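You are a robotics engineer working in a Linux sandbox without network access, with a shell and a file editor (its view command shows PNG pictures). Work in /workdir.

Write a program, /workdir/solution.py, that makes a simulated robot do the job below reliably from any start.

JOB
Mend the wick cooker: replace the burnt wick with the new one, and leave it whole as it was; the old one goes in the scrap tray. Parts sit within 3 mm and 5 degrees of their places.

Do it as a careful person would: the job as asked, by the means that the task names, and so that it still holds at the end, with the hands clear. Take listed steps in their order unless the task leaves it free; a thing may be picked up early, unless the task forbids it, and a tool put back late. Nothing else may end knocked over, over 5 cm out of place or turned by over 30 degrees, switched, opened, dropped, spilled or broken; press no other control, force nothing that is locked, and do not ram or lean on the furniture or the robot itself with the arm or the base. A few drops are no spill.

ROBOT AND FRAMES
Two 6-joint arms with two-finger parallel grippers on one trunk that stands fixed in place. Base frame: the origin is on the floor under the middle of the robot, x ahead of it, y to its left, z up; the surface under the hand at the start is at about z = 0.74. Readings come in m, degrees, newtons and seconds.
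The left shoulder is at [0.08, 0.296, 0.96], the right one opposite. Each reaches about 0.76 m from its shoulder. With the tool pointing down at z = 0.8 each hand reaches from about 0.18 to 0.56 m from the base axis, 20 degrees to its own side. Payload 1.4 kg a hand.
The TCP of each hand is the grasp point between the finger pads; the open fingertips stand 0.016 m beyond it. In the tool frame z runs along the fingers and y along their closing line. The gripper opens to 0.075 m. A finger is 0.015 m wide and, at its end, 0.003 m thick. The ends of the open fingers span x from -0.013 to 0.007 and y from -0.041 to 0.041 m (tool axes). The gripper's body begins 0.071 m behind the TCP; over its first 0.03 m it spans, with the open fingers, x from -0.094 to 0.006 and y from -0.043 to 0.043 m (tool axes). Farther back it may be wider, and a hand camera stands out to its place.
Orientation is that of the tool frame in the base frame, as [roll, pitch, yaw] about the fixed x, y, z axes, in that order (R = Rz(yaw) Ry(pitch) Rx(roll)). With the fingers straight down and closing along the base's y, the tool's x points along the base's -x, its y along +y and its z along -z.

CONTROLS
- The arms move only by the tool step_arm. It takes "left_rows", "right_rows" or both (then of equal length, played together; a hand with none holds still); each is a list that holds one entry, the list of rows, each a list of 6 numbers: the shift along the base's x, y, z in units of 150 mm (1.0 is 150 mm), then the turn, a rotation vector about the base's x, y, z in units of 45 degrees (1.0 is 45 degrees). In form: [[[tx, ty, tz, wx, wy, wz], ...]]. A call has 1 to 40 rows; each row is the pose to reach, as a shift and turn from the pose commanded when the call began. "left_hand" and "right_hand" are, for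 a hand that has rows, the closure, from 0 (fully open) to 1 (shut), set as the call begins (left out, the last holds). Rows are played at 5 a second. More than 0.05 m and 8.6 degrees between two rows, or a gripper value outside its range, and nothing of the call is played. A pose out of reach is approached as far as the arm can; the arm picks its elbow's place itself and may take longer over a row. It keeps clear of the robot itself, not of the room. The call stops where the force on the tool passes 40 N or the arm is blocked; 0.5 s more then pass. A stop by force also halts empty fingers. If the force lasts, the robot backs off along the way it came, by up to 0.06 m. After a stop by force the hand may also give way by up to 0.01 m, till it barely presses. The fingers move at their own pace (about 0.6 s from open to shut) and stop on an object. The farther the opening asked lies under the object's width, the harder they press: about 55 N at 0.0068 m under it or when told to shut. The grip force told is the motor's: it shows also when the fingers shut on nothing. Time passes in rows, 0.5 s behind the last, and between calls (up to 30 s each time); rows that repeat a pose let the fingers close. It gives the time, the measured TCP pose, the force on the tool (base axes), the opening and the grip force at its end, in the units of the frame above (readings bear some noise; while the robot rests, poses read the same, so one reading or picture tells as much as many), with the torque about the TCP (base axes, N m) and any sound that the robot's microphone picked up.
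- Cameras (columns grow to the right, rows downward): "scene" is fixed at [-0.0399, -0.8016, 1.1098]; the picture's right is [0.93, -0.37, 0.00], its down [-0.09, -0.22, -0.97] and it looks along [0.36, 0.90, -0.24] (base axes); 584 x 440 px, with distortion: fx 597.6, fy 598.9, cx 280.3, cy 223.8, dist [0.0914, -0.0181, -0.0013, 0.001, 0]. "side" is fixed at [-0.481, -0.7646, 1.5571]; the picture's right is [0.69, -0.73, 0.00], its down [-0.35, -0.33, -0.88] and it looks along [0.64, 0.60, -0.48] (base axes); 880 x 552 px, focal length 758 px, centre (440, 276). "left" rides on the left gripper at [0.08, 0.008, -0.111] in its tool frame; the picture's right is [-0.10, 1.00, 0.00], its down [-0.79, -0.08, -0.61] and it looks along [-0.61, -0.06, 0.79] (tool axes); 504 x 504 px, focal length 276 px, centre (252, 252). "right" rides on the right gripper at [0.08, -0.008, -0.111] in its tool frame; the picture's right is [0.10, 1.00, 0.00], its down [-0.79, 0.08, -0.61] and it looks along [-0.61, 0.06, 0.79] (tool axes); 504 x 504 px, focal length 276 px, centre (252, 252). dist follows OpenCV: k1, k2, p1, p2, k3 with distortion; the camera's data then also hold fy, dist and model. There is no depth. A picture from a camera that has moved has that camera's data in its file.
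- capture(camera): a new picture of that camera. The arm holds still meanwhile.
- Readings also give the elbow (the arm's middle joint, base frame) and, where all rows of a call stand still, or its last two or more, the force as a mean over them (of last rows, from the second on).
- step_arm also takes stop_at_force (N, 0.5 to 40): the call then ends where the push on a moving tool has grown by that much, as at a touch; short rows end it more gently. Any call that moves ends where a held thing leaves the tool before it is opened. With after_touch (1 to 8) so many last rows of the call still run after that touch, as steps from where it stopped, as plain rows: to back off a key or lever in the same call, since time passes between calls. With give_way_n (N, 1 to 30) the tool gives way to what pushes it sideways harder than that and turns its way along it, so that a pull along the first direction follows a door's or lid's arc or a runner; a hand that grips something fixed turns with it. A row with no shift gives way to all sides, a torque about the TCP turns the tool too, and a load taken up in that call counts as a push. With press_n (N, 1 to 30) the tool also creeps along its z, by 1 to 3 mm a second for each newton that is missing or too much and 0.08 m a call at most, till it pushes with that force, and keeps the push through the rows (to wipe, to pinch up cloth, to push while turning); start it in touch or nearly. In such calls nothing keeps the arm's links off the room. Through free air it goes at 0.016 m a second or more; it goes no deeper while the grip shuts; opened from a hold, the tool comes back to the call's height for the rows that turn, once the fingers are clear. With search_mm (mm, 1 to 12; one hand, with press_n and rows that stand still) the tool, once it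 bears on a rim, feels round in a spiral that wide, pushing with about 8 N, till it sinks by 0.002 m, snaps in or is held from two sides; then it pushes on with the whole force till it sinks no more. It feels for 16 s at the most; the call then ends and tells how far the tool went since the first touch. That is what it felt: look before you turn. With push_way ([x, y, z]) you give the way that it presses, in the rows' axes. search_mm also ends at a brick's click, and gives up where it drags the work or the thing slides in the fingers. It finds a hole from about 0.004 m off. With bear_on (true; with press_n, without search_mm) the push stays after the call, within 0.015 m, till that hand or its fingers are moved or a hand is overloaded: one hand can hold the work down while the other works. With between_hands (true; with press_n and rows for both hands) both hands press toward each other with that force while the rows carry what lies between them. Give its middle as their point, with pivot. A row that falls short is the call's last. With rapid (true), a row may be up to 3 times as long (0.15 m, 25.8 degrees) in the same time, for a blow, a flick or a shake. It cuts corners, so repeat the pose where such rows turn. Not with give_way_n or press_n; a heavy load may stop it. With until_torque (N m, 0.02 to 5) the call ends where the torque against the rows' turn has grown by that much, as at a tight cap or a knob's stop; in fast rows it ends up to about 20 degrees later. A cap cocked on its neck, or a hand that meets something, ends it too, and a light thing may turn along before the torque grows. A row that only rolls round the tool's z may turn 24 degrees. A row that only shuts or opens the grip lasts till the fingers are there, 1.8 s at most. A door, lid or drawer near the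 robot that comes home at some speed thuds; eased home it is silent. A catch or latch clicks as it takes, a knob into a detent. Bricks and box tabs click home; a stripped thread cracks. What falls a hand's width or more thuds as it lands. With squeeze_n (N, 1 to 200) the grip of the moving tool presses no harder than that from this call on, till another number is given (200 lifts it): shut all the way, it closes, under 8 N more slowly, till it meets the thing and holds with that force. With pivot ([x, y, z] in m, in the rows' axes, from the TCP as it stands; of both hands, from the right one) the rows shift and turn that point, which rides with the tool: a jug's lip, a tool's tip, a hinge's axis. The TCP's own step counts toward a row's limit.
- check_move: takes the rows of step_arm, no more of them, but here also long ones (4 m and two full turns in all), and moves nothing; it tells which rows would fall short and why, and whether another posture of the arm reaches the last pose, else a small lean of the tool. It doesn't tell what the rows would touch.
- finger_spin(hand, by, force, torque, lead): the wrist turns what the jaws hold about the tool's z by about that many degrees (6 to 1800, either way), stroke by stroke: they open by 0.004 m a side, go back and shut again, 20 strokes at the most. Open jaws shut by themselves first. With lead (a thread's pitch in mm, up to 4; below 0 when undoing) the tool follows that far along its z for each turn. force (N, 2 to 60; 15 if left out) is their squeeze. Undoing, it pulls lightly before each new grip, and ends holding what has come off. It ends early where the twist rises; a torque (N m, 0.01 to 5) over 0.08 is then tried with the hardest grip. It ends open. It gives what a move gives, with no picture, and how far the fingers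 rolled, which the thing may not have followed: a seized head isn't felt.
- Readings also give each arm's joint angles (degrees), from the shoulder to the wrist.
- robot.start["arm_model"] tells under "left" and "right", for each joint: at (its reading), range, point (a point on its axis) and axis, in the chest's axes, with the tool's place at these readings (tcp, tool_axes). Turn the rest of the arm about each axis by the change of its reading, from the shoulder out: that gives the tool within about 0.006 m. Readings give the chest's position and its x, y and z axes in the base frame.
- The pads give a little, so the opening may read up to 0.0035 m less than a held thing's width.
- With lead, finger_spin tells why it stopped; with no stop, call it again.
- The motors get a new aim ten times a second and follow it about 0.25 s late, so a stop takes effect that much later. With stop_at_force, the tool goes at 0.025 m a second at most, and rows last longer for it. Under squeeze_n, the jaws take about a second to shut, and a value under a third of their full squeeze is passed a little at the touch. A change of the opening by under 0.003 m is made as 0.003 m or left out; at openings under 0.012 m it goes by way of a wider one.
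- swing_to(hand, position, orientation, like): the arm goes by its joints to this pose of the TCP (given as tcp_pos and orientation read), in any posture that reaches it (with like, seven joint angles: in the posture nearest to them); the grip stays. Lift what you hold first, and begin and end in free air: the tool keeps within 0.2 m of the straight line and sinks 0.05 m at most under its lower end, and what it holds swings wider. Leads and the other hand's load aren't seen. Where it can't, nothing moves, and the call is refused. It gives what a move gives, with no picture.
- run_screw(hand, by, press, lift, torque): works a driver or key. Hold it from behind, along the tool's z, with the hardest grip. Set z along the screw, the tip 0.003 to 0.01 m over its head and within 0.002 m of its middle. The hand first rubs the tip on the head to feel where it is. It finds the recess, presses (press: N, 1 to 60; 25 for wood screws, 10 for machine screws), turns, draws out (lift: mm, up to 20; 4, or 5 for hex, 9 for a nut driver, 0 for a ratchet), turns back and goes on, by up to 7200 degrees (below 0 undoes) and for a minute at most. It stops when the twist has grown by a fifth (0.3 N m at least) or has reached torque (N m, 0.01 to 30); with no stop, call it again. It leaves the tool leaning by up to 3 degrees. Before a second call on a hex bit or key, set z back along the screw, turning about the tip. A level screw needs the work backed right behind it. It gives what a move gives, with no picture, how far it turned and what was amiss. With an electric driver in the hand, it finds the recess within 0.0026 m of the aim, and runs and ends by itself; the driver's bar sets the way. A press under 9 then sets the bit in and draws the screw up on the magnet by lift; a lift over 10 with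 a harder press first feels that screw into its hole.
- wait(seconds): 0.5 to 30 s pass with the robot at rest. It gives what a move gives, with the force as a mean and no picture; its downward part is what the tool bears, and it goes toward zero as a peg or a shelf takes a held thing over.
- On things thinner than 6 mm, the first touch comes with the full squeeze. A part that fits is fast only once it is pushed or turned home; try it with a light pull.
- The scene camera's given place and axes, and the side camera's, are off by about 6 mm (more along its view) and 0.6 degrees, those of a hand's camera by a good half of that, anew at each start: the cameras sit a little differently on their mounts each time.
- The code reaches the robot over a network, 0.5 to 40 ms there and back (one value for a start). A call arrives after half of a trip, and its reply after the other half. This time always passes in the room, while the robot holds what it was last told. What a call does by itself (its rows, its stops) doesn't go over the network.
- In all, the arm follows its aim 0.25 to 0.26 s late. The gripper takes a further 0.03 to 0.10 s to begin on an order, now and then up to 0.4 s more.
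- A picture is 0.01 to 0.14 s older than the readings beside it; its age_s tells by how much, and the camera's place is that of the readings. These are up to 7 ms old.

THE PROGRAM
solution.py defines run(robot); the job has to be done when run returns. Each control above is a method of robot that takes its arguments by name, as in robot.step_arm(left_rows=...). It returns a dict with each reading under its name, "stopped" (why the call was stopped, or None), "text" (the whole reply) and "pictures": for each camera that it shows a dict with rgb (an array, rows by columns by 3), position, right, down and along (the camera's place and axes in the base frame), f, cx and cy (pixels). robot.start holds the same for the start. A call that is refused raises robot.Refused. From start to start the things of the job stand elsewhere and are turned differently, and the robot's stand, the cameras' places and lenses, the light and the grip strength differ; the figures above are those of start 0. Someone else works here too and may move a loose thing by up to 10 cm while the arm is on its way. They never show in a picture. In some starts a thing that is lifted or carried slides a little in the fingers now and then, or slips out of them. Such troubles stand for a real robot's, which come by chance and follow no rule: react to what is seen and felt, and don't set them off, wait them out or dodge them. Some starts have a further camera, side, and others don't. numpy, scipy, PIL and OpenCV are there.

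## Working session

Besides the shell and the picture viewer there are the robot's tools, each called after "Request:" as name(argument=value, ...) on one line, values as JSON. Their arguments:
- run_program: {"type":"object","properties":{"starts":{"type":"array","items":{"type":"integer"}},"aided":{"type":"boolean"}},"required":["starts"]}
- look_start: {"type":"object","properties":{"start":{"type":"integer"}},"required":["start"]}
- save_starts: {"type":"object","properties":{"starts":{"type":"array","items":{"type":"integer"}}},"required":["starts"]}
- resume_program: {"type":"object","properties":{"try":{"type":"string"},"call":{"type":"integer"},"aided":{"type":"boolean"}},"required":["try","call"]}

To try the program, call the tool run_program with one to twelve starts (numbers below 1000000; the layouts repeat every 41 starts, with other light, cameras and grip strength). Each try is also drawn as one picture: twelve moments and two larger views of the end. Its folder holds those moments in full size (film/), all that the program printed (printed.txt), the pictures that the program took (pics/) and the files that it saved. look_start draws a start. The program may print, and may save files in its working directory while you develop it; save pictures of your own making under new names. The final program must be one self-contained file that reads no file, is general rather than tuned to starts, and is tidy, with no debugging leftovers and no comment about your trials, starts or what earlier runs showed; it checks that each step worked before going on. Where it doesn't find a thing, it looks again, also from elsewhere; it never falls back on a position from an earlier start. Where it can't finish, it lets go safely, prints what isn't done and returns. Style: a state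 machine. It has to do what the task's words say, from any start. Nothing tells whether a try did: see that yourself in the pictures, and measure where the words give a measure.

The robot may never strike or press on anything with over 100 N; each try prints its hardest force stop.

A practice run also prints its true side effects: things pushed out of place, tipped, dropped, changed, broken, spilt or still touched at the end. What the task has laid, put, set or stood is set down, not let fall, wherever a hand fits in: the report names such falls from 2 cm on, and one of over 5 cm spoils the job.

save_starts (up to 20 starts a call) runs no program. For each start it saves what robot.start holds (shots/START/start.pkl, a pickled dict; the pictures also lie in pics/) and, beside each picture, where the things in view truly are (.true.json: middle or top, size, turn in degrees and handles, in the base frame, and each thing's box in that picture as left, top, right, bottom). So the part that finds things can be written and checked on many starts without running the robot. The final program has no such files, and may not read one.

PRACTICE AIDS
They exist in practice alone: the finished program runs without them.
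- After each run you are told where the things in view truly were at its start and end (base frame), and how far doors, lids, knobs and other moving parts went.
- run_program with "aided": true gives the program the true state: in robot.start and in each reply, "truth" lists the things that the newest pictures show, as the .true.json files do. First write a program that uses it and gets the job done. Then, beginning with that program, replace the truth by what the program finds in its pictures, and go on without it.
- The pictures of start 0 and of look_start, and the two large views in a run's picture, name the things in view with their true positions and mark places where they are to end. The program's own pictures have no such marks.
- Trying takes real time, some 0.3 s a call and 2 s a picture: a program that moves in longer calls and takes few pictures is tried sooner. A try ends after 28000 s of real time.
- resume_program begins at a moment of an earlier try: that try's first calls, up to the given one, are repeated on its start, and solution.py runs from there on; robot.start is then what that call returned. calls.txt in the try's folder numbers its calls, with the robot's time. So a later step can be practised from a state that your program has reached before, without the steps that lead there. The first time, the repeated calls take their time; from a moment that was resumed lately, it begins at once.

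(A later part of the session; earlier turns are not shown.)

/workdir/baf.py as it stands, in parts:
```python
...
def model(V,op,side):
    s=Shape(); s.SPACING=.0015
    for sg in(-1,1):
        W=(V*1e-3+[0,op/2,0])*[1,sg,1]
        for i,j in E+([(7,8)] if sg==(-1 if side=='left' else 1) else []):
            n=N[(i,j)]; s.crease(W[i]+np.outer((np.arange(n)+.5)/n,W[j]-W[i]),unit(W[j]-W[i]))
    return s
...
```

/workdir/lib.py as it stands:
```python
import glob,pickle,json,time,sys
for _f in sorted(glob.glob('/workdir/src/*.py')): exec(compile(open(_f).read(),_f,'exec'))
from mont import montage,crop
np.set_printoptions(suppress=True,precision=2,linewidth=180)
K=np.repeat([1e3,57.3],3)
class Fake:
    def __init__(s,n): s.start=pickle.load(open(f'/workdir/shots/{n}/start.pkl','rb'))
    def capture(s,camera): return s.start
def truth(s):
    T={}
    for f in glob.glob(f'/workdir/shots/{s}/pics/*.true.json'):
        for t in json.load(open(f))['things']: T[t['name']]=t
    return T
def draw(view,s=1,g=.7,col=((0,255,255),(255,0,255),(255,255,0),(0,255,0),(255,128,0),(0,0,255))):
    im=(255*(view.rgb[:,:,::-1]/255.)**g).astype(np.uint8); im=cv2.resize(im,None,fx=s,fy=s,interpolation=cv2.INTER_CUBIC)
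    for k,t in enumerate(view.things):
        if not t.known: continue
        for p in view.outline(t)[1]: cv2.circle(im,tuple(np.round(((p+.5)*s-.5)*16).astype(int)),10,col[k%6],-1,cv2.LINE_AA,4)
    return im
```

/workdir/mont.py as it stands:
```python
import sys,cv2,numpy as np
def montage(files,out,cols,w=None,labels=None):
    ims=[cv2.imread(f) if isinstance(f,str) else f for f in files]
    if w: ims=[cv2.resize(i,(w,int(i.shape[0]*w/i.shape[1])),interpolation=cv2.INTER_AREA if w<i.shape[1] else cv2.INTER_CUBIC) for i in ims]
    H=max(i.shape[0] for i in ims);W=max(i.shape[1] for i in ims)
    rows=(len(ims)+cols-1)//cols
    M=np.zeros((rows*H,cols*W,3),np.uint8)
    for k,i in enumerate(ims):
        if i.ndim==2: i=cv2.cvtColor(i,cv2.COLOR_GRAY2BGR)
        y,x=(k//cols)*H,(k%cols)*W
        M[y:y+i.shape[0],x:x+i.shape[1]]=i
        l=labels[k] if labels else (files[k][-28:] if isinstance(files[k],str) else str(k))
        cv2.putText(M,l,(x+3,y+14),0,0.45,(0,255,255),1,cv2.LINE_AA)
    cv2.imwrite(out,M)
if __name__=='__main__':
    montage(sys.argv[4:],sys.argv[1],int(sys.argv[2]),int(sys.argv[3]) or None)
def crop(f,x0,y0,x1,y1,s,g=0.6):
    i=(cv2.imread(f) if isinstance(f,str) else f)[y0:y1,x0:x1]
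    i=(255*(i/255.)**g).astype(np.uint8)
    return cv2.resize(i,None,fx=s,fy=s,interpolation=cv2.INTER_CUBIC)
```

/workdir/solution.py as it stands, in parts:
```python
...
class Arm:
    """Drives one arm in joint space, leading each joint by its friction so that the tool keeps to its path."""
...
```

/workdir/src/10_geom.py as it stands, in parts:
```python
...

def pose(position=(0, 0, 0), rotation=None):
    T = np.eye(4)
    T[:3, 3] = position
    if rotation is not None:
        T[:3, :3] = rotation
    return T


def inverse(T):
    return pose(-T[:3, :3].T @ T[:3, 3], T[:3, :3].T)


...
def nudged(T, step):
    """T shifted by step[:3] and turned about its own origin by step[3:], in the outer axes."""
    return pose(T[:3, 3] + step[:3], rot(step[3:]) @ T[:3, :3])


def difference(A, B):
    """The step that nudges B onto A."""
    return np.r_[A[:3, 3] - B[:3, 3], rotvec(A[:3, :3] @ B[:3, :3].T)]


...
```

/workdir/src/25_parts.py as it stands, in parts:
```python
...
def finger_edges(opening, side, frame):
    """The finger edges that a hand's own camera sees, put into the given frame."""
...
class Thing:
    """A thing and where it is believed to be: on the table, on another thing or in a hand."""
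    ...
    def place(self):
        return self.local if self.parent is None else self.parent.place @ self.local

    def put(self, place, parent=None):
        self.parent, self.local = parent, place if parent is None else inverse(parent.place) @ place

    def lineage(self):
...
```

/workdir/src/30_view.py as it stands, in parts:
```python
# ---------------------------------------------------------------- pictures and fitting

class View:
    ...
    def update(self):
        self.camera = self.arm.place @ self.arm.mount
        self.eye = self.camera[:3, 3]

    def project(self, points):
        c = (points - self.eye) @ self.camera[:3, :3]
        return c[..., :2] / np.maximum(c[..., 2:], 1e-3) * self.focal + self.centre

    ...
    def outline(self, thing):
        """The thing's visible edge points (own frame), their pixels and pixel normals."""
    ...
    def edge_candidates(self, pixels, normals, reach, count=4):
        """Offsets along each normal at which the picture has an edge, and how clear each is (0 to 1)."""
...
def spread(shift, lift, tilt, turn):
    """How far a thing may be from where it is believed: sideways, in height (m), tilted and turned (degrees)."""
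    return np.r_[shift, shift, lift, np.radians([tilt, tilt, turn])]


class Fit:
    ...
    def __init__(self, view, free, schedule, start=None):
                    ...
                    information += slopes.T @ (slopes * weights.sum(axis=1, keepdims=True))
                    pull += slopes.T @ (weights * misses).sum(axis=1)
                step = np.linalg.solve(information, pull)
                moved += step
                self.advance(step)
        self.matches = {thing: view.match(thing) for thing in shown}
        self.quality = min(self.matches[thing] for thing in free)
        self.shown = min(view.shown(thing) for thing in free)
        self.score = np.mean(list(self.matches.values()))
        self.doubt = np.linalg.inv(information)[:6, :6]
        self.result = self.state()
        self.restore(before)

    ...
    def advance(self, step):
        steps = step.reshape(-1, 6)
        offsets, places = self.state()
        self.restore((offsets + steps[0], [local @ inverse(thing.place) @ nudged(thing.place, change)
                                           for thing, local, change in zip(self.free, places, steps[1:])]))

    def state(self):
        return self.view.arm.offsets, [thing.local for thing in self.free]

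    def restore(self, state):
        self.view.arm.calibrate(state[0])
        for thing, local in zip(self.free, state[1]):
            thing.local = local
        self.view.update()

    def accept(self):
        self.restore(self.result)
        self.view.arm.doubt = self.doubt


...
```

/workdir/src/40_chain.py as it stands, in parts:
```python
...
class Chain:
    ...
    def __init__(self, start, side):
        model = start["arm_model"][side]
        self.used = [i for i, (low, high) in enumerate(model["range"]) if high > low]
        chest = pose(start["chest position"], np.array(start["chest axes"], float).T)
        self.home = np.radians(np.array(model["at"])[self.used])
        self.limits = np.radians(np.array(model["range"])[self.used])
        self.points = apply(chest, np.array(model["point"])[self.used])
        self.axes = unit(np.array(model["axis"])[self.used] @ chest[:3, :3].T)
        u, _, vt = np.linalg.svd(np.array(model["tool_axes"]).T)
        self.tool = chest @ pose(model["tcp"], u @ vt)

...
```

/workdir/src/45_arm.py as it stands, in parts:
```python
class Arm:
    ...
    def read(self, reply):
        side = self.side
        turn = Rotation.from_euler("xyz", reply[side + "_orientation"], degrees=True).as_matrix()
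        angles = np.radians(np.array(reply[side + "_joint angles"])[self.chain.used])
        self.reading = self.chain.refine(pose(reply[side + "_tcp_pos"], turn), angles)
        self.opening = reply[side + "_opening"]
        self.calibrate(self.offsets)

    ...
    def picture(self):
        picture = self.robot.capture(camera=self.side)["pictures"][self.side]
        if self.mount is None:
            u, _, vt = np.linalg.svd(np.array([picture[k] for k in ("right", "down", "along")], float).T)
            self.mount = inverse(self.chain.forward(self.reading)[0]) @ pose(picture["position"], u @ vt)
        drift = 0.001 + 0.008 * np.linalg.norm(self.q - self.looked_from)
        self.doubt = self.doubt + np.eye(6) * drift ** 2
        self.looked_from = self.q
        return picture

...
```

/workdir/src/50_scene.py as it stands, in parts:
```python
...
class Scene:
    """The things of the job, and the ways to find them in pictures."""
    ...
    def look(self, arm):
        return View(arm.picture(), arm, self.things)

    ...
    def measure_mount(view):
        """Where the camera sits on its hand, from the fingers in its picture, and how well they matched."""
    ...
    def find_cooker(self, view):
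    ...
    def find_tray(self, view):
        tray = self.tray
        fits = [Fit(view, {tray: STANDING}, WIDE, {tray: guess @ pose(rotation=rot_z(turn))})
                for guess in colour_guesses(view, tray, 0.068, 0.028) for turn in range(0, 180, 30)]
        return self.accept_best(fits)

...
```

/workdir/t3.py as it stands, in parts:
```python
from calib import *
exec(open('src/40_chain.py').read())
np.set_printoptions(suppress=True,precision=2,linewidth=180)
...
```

View /workdir/v/a.png

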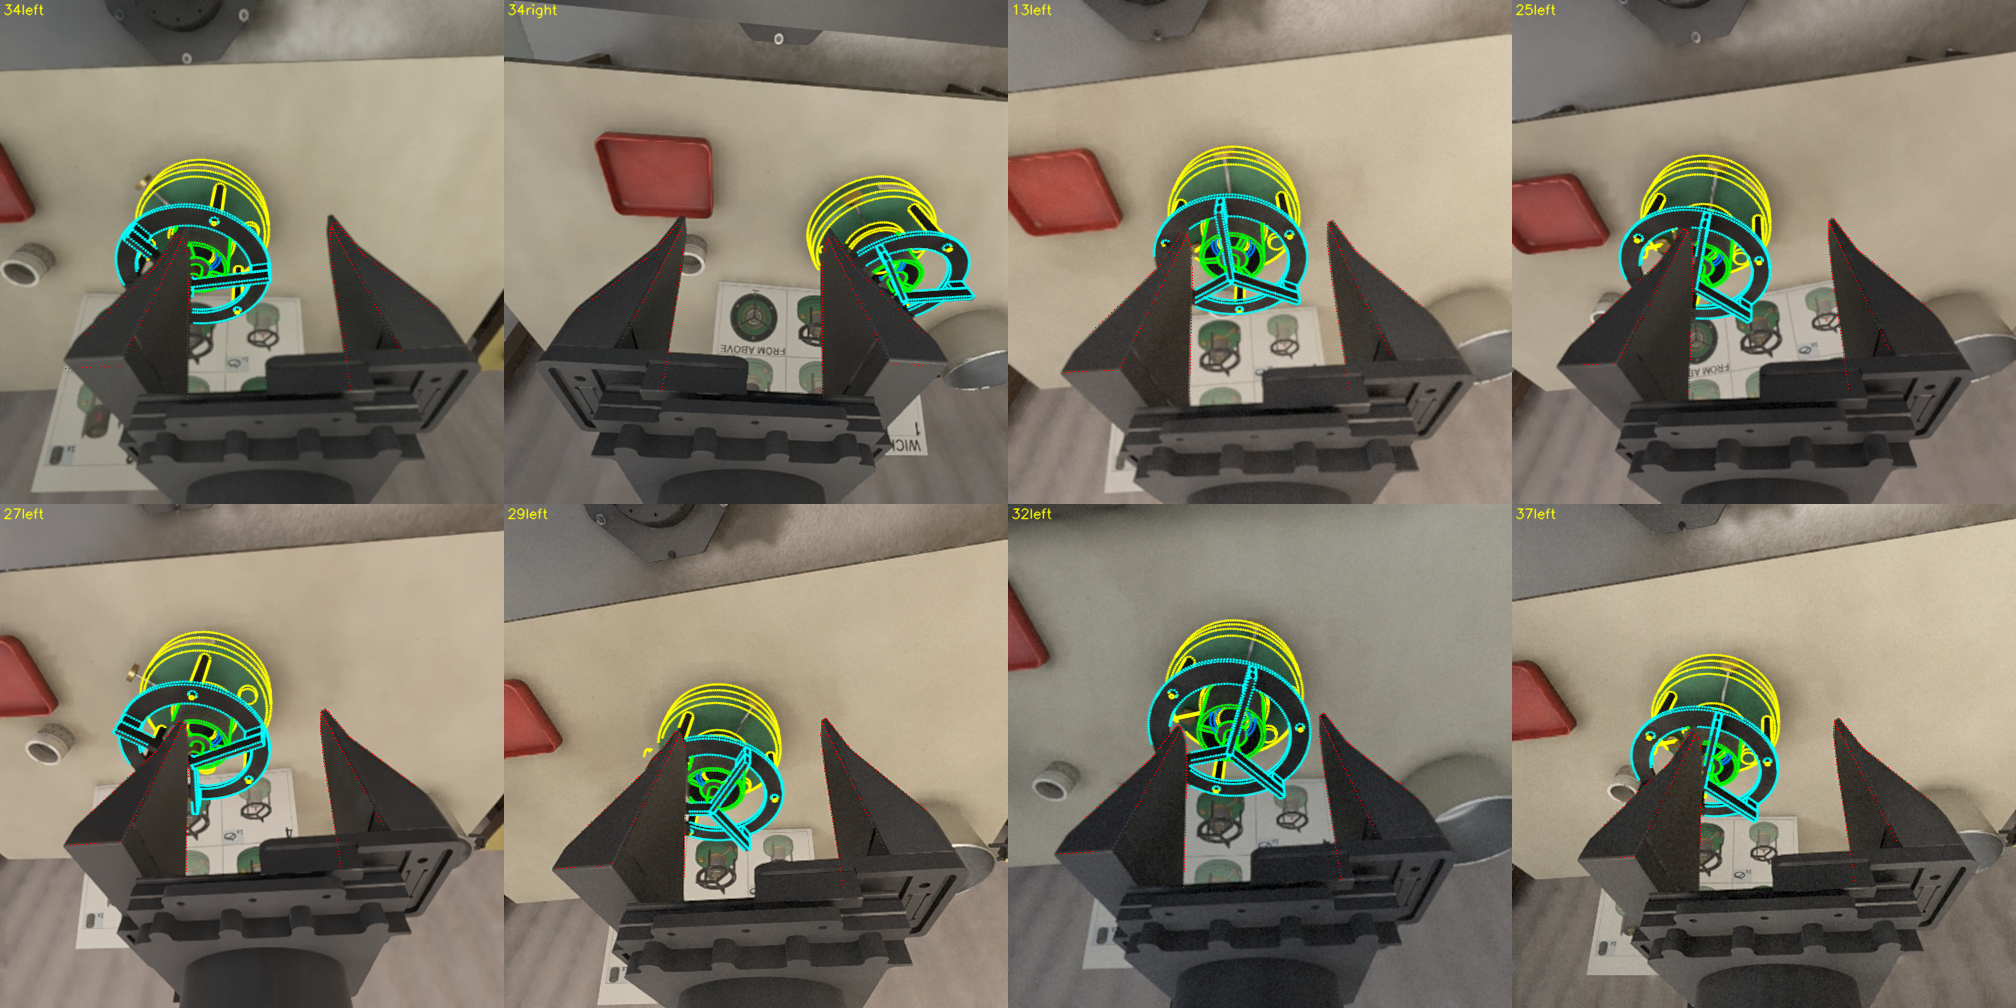

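```bash
cd /workdir; cat > t5.py <<'E'
from lib import *
ims=[]
for s,h in((34,'left'),(34,'right'),(13,'left')):
    sc=Scene(); arm=Arm(Fake(s),h); view=sc.look(arm); st=arm.robot.start
    print(st['chest position'],st[h+'_tcp_pos'],arm.place[:3,3]*1e3,arm.mount[:3,3]*1e3,np.degrees(arm.reading),st[h+'_joint angles'])
    fingers = Thing("fingers", finger_edges(arm.opening, arm.side, inverse(arm.mount))); fingers.parent, fingers.local = arm, arm.mount
    view.things, view.hand = [fingers], None
    for z in(-.005,0,.005):
      fs=[Fit(view, {fingers: spread(0.004, 0.004, 0.35, 0.35)}, MIDDLING, {fingers: arm.mount @ pose([x, y, z])}) for x, y in itertools.product((-0.004, 0, 0.004), repeat=2)]
      f=max(fs,key=lambda f:f.quality); print(np.array([f.quality for f in fs]),difference(f.result[1][0],arm.mount)*K)
    ims.append(draw(view,2,.5)[380:900])
montage(ims[:2],'v/a.png',1)
E
python3 t5.py
```

```text
[-0.0, 0.0001, 0.96] [0.2884, 0.1669, 1.0291] [ 288.42  166.93 1029.08] [  80.74    7.77 -110.89] [25.54  6.99 85.9  86.23 88.86 24.81] [25.5, 7.0, 0.0, 85.9, 86.2, 88.9, 24.8]
[0.09 0.1  0.11 0.11 0.1  0.1  0.11 0.1  0.1 ] [-0.39  2.53  0.1  -0.11 -0.16  0.28]
[0.03 0.01 0.04 0.1  0.1  0.1  0.1  0.1  0.1 ] [-0.76  1.89 -0.98 -0.19  0.14  0.06]
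[0.03 0.1  0.03 0.1  0.1  0.1  0.11 0.1  0.1 ] [-0.64  2.14 -0.79 -0.15  0.04  0.14]
[-0.0, 0.0001, 0.96] [0.249, -0.1169, 1.0283] [ 248.99 -116.89 1028.32] [  80.08   -8.62 -110.19] [38.51  5.52 87.61 86.09 90.49 37.66] [38.5, 5.5, 0.0, 87.6, 86.1, 90.5, 37.7]
[0.04 0.11 0.11 0.07 0.1  0.11 0.15 0.15 0.14] [ 2.92  1.97 -4.85  0.28 -0.35  0.16]
[0.2  0.1  0.1  0.12 0.11 0.11 0.2  0.1  0.11] [-2.65 -0.33  2.08  0.04  0.06  0.17]
[0.16 0.15 0.11 0.15 0.11 0.11 0.15 0.16 0.05] [-2.68 -0.51  1.21 -0.12  0.16  0.22]
[-0.0001, 0.0, 0.96] [0.327, 0.2619, 1.0282] [ 327.02  261.89 1028.2 ] [  80.27    8.06 -111.05] [ 6.56  9.47 83.21 86.72 89.08  6.03] [6.6, 9.5, 0.0, 83.2, 86.7, 89.1, 6.0]
[0.27 0.33 0.59 0.28 0.33 0.59 0.07 0.18 0.22] [-3.91 -1.8  -4.17 -0.08  0.04  0.  ]
[0.28 0.59 0.59 0.28 0.59 0.59 0.11 0.13 0.59] [-3.88 -1.81 -4.12 -0.07  0.01 -0.  ]
[0.27 0.59 0.59 0.27 0.59 0.59 0.25 0.26 0.36] [-3.89 -1.93 -4.12 -0.09  0.02 -0.05]
```

View /workdir/v/a.png

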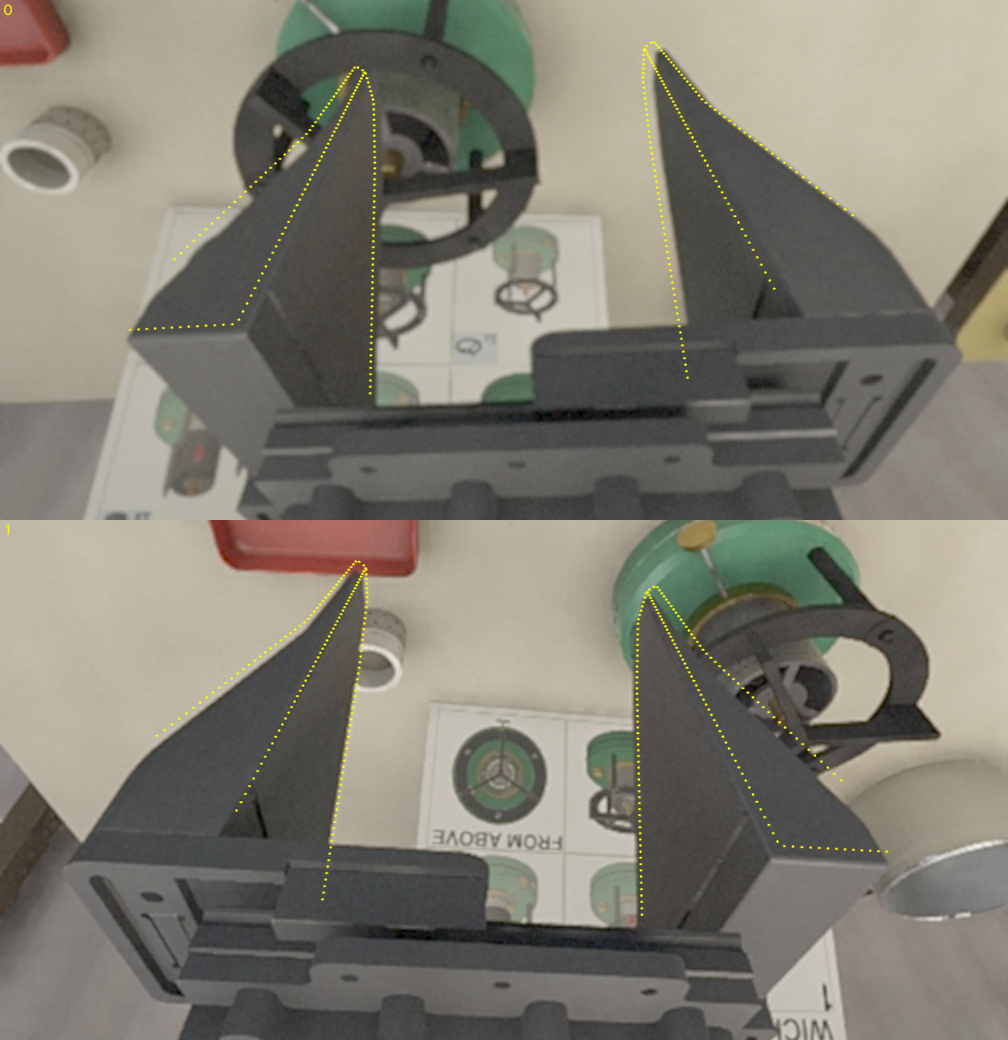

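```bash
cd /workdir; cat > t5.py <<'E'
from lib import *
s,h=34,'left'
sc=Scene(); arm=Arm(Fake(s),h); view=sc.look(arm); st=arm.robot.start
fingers = Thing("fingers", finger_edges(arm.opening, arm.side, inverse(arm.mount))); fingers.parent, fingers.local = arm, arm.mount
view.things, view.hand = [fingers], None
f=Fit(view, {fingers: spread(0.004, 0.004, 0.35, 0.35)}, MIDDLING); f.accept()
p,px,n=view.outline(fingers); off,stg=view.edge_candidates(px,n,6); print(np.c_[px,off[:,:2],stg[:,:2]][::14])
print(view.rgb[300,180:196,1], st['pictures'][h]['rgb'].dtype, st['pictures'][h]['rgb'].shape,{k:v for k,v in st['pictures'][h].items() if k!='rgb'})
cv2.imwrite('v/a.png',draw(view,3,.5)[600:1250,150:1350])
E
python3 t5.py
```

```text
[[175.98 235.05   4.88  -4.42   0.16   0.05]
 [158.94 259.19  -2.17   6.37   0.8    0.04]
 [130.82 288.83  -1.86   4.36   0.26   0.02]
 [ 91.18 326.44  -2.38   3.9    0.98   0.  ]
 [186.45 264.45  -2.95  -1.01   0.05   0.  ]
 [186.89 303.2   -6.59   7.     0.     0.  ]
 [186.45 343.73   2.21  -2.95   0.94   0.04]
 [185.98 386.06   1.7   -4.66   0.98   0.01]
 [174.28 251.73   0.19  -2.57   0.17   0.01]
 [161.13 278.61  -1.02  -3.4    0.1    0.04]
 [143.72 314.17  -3.01   4.68   0.12   0.05]
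 [119.61 363.44  -1.83   4.19   0.03   0.01]
 [ 67.53 367.84  -7.     7.     0.     0.  ]
 [351.46 241.36   2.45  -4.1    0.98   0.  ]
 [380.78 267.61   3.95  -6.07   0.99   0.01]
 [425.17 300.87   3.24  -4.38   0.98   0.  ]
 [329.51 248.64  -1.43   7.     0.98   0.  ]
 [334.37 288.15  -0.99   5.81   0.98   0.  ]
 [340.69 329.44  -0.89  -7.     0.98   0.  ]
 [347.31 372.7    0.12   6.14   0.03   0.03]
 [335.93 236.35   0.22   2.51   0.01   0.01]
 [349.9  261.34   3.46  -1.72   0.03   0.03]
 [368.55 294.68   3.2   -6.74   0.14   0.02]
 [394.7  341.41   2.88  -5.15   0.78   0.1 ]]
[ 21.  20.  19.  21.  22.  20.  20.  21.  23.  36.  78. 115. 129. 127. 126. 125.] uint8 (504, 504, 3) {'position': array([0.21, 0.18, 1.14]), 'right': array([ 0.11,  0.99, -0.02]), 'down': array([ 0.78, -0.07,  0.62]), 'along': array([ 0.61, -0.09, -0.79]), 'f': 275.8, 'cx': 252.0, 'cy': 252.0, 'age_s': 0.041}
```

View /workdir/v/a.png

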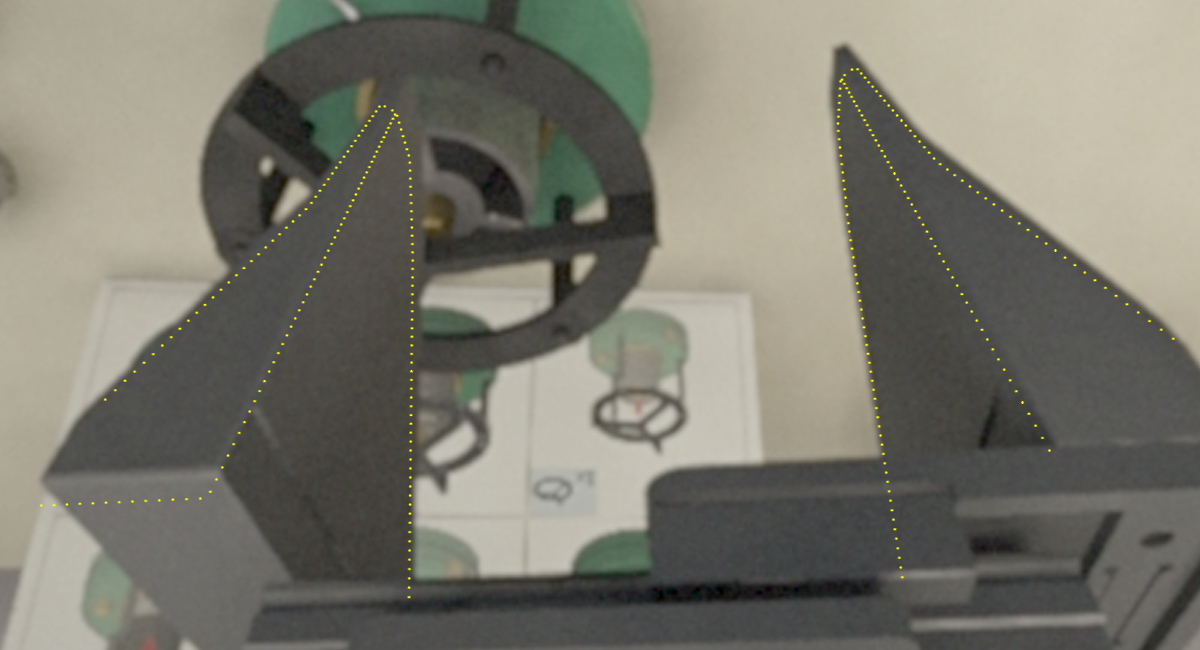

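```bash
cd /workdir; python3 - <<'E'
s=open('src/30_view.py').read()
s=s.replace('''        offsets, places = self.state()
        self.restore((offsets + steps[0], [local @ inverse(thing.place) @ nudged(thing.place, change)
                                           for thing, local, change in zip(self.free, places, steps[1:])]))
''','''        places = [thing.relative(nudged(thing.place, change)) for thing, change in zip(self.free, steps[1:])]
        self.restore((self.view.arm.offsets + steps[0], places))
''')
s=s.replace('''        self.score = np.mean(list(self.matches.values()))
''','''        counts = [len(points) for _, points, _, _ in outlines]
        self.score = np.dot(list(self.matches.values()), counts) / max(sum(counts), 1)
''')
open('src/30_view.py','w').write(s)
s=open('src/25_parts.py').read()
s=s.replace('''    def put(self, place, parent=None):
        self.parent, self.local = parent, place if parent is None else inverse(parent.place) @ place
''','''    def relative(self, place):
        local = place if self.parent is None else inverse(self.parent.place) @ place
        return pose(local[:3, 3], squared(local[:3, :3]))

    def put(self, place, parent=None):
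        self.parent = parent
        self.local = self.relative(place)
''')
open('src/25_parts.py','w').write(s)
s=open('src/10_geom.py').read()
s=s.replace('''def pose(position''','''def squared(matrix):
    """The rotation nearest to the matrix."""
    u, _, vt = np.linalg.svd(np.asarray(matrix, float))
    return u @ vt


def pose(position''')
open('src/10_geom.py','w').write(s)
s=open('src/40_chain.py').read()
s=s.replace('''np.array(start["chest axes"], float).T)''','''squared(start["chest axes"]).T)''').replace('''        u, _, vt = np.linalg.svd(np.array(model["tool_axes"]).T)
''','').replace('u @ vt','squared(model["tool_axes"]).T')
open('src/40_chain.py','w').write(s)
s=open('src/45_arm.py').read()
s=s.replace('''            u, _, vt = np.linalg.svd(np.array([picture[k] for k in ("right", "down", "along")], float).T)
''','''            axes = squared([picture[key] for key in ("right", "down", "along")]).T
''').replace('u @ vt','axes')
open('src/45_arm.py','w').write(s)
E
python3 t4.py 34 2 6 7 13 21 25 27 29 32 37 | sed 's/[][(),]//g; s/\. / /g; s/  */ /g'
cat > t5.py <<'E'
from lib import *
ims=[]
for s,h in((22,'right'),(36,'right'),(5,'left')):
    sc=Scene(); a=Arm(Fake(s),h); v=sc.look(a); a.mount=sc.measure_mount(v)[0]; v.update(); sc.find_cooker(v); sc.find_tray(v)
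    c=v.project(sc.tray.place[:3,3]).astype(int); x0,y0=max(c[0]-80,0),max(c[1]-70,0)
    ims.append(draw(v,4)[4*y0:4*y0+600,4*x0:4*x0+640])
montage(ims,'v/a.png',3)
E
python3 t5.py
```

```text
34 l m0.50 g 0 -36 cook 0.57 0.59 0.64 -18 -8 -5 | wick 0.71 -41 -13 2.4s
34 r m0.61 g-35 -31 cook 0.66 0.57 0.60 3 7 2 | tray 0.63 18 5 3 2.6s
2 l m0.82 g-8 52 cook 0.57 0.00 0.00 11 27 165 1.7s
2 r m0.79 g 0.6s
6 l m0.73 g 7 19 cook 0.61 0.58 0.57 3 8 2 1.8s
6 r m0.82 g 0.6s
7 l m0.80 g-8 3 252 -177 cook 0.68 0.64 0.72 -3 18 4 | tray 0.67 23 12 4 3.5s
7 r m0.77 g 7 -2 247 -217 cook 0.74 0.72 0.00 -3 -6 -1 | tray 0.69 -9 -7 -1 3.1s
13 l m0.59 g -5 -15 cook 0.57 0.54 0.47 -1 4 -1 | tray 0.45 -2 8 0 2.8s
13 r m0.84 g 0.6s
21 l m0.66 g-2 18 cook 0.63 0.54 0.63 1 -3 1 2.3s
21 r m0.57 g-22 -7 253 -172 cook 0.58 0.68 0.52 -1 5 1 | tray 0.47 7 1 2 | wick 0.68 6 7 3.6s
25 l m0.61 g -5 -10 cook 0.61 0.58 0.56 2 7 1 | tray 0.55 10 11 2 2.8s
25 r m0.63 g0 0 cook 0.64 0.55 0.52 6 -16 -3 | tray 0.62 -10 -13 -3 | wick 0.77 -11 -24 2.8s
27 l m0.69 g-19 7 cook 0.63 0.62 0.62 10 -7 -3 | wick 0.72 -3 -10 2.7s
27 r m0.72 g 6 27 306 -88 cook 0.72 0.67 0.69 -14 3 -1 | tray 0.65 -14 4 1 | wick 0.74 -15 6 3.3s
29 l m0.66 g 9 -3 cook 0.66 0.57 0.61 -7 8 2 2.6s
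29 r m0.75 g | tray 0.47 -4 -4 -2 0.7s
32 l m0.59 g-5 -9 cook 0.56 0.54 0.60 -2 3 -1 | wick 0.75 -8 3 2.7s
32 r m0.76 g 0.4s
37 l m0.58 g-9 7 cook 0.63 0.66 0.60 8 5 1 2.4s
37 r m0.75 g-24 17 331 -93 cook 0.63 0.57 0.63 -10 9 2 | tray 0.56 1 7 3 | wick 0.70 -5 17 3.1s
```

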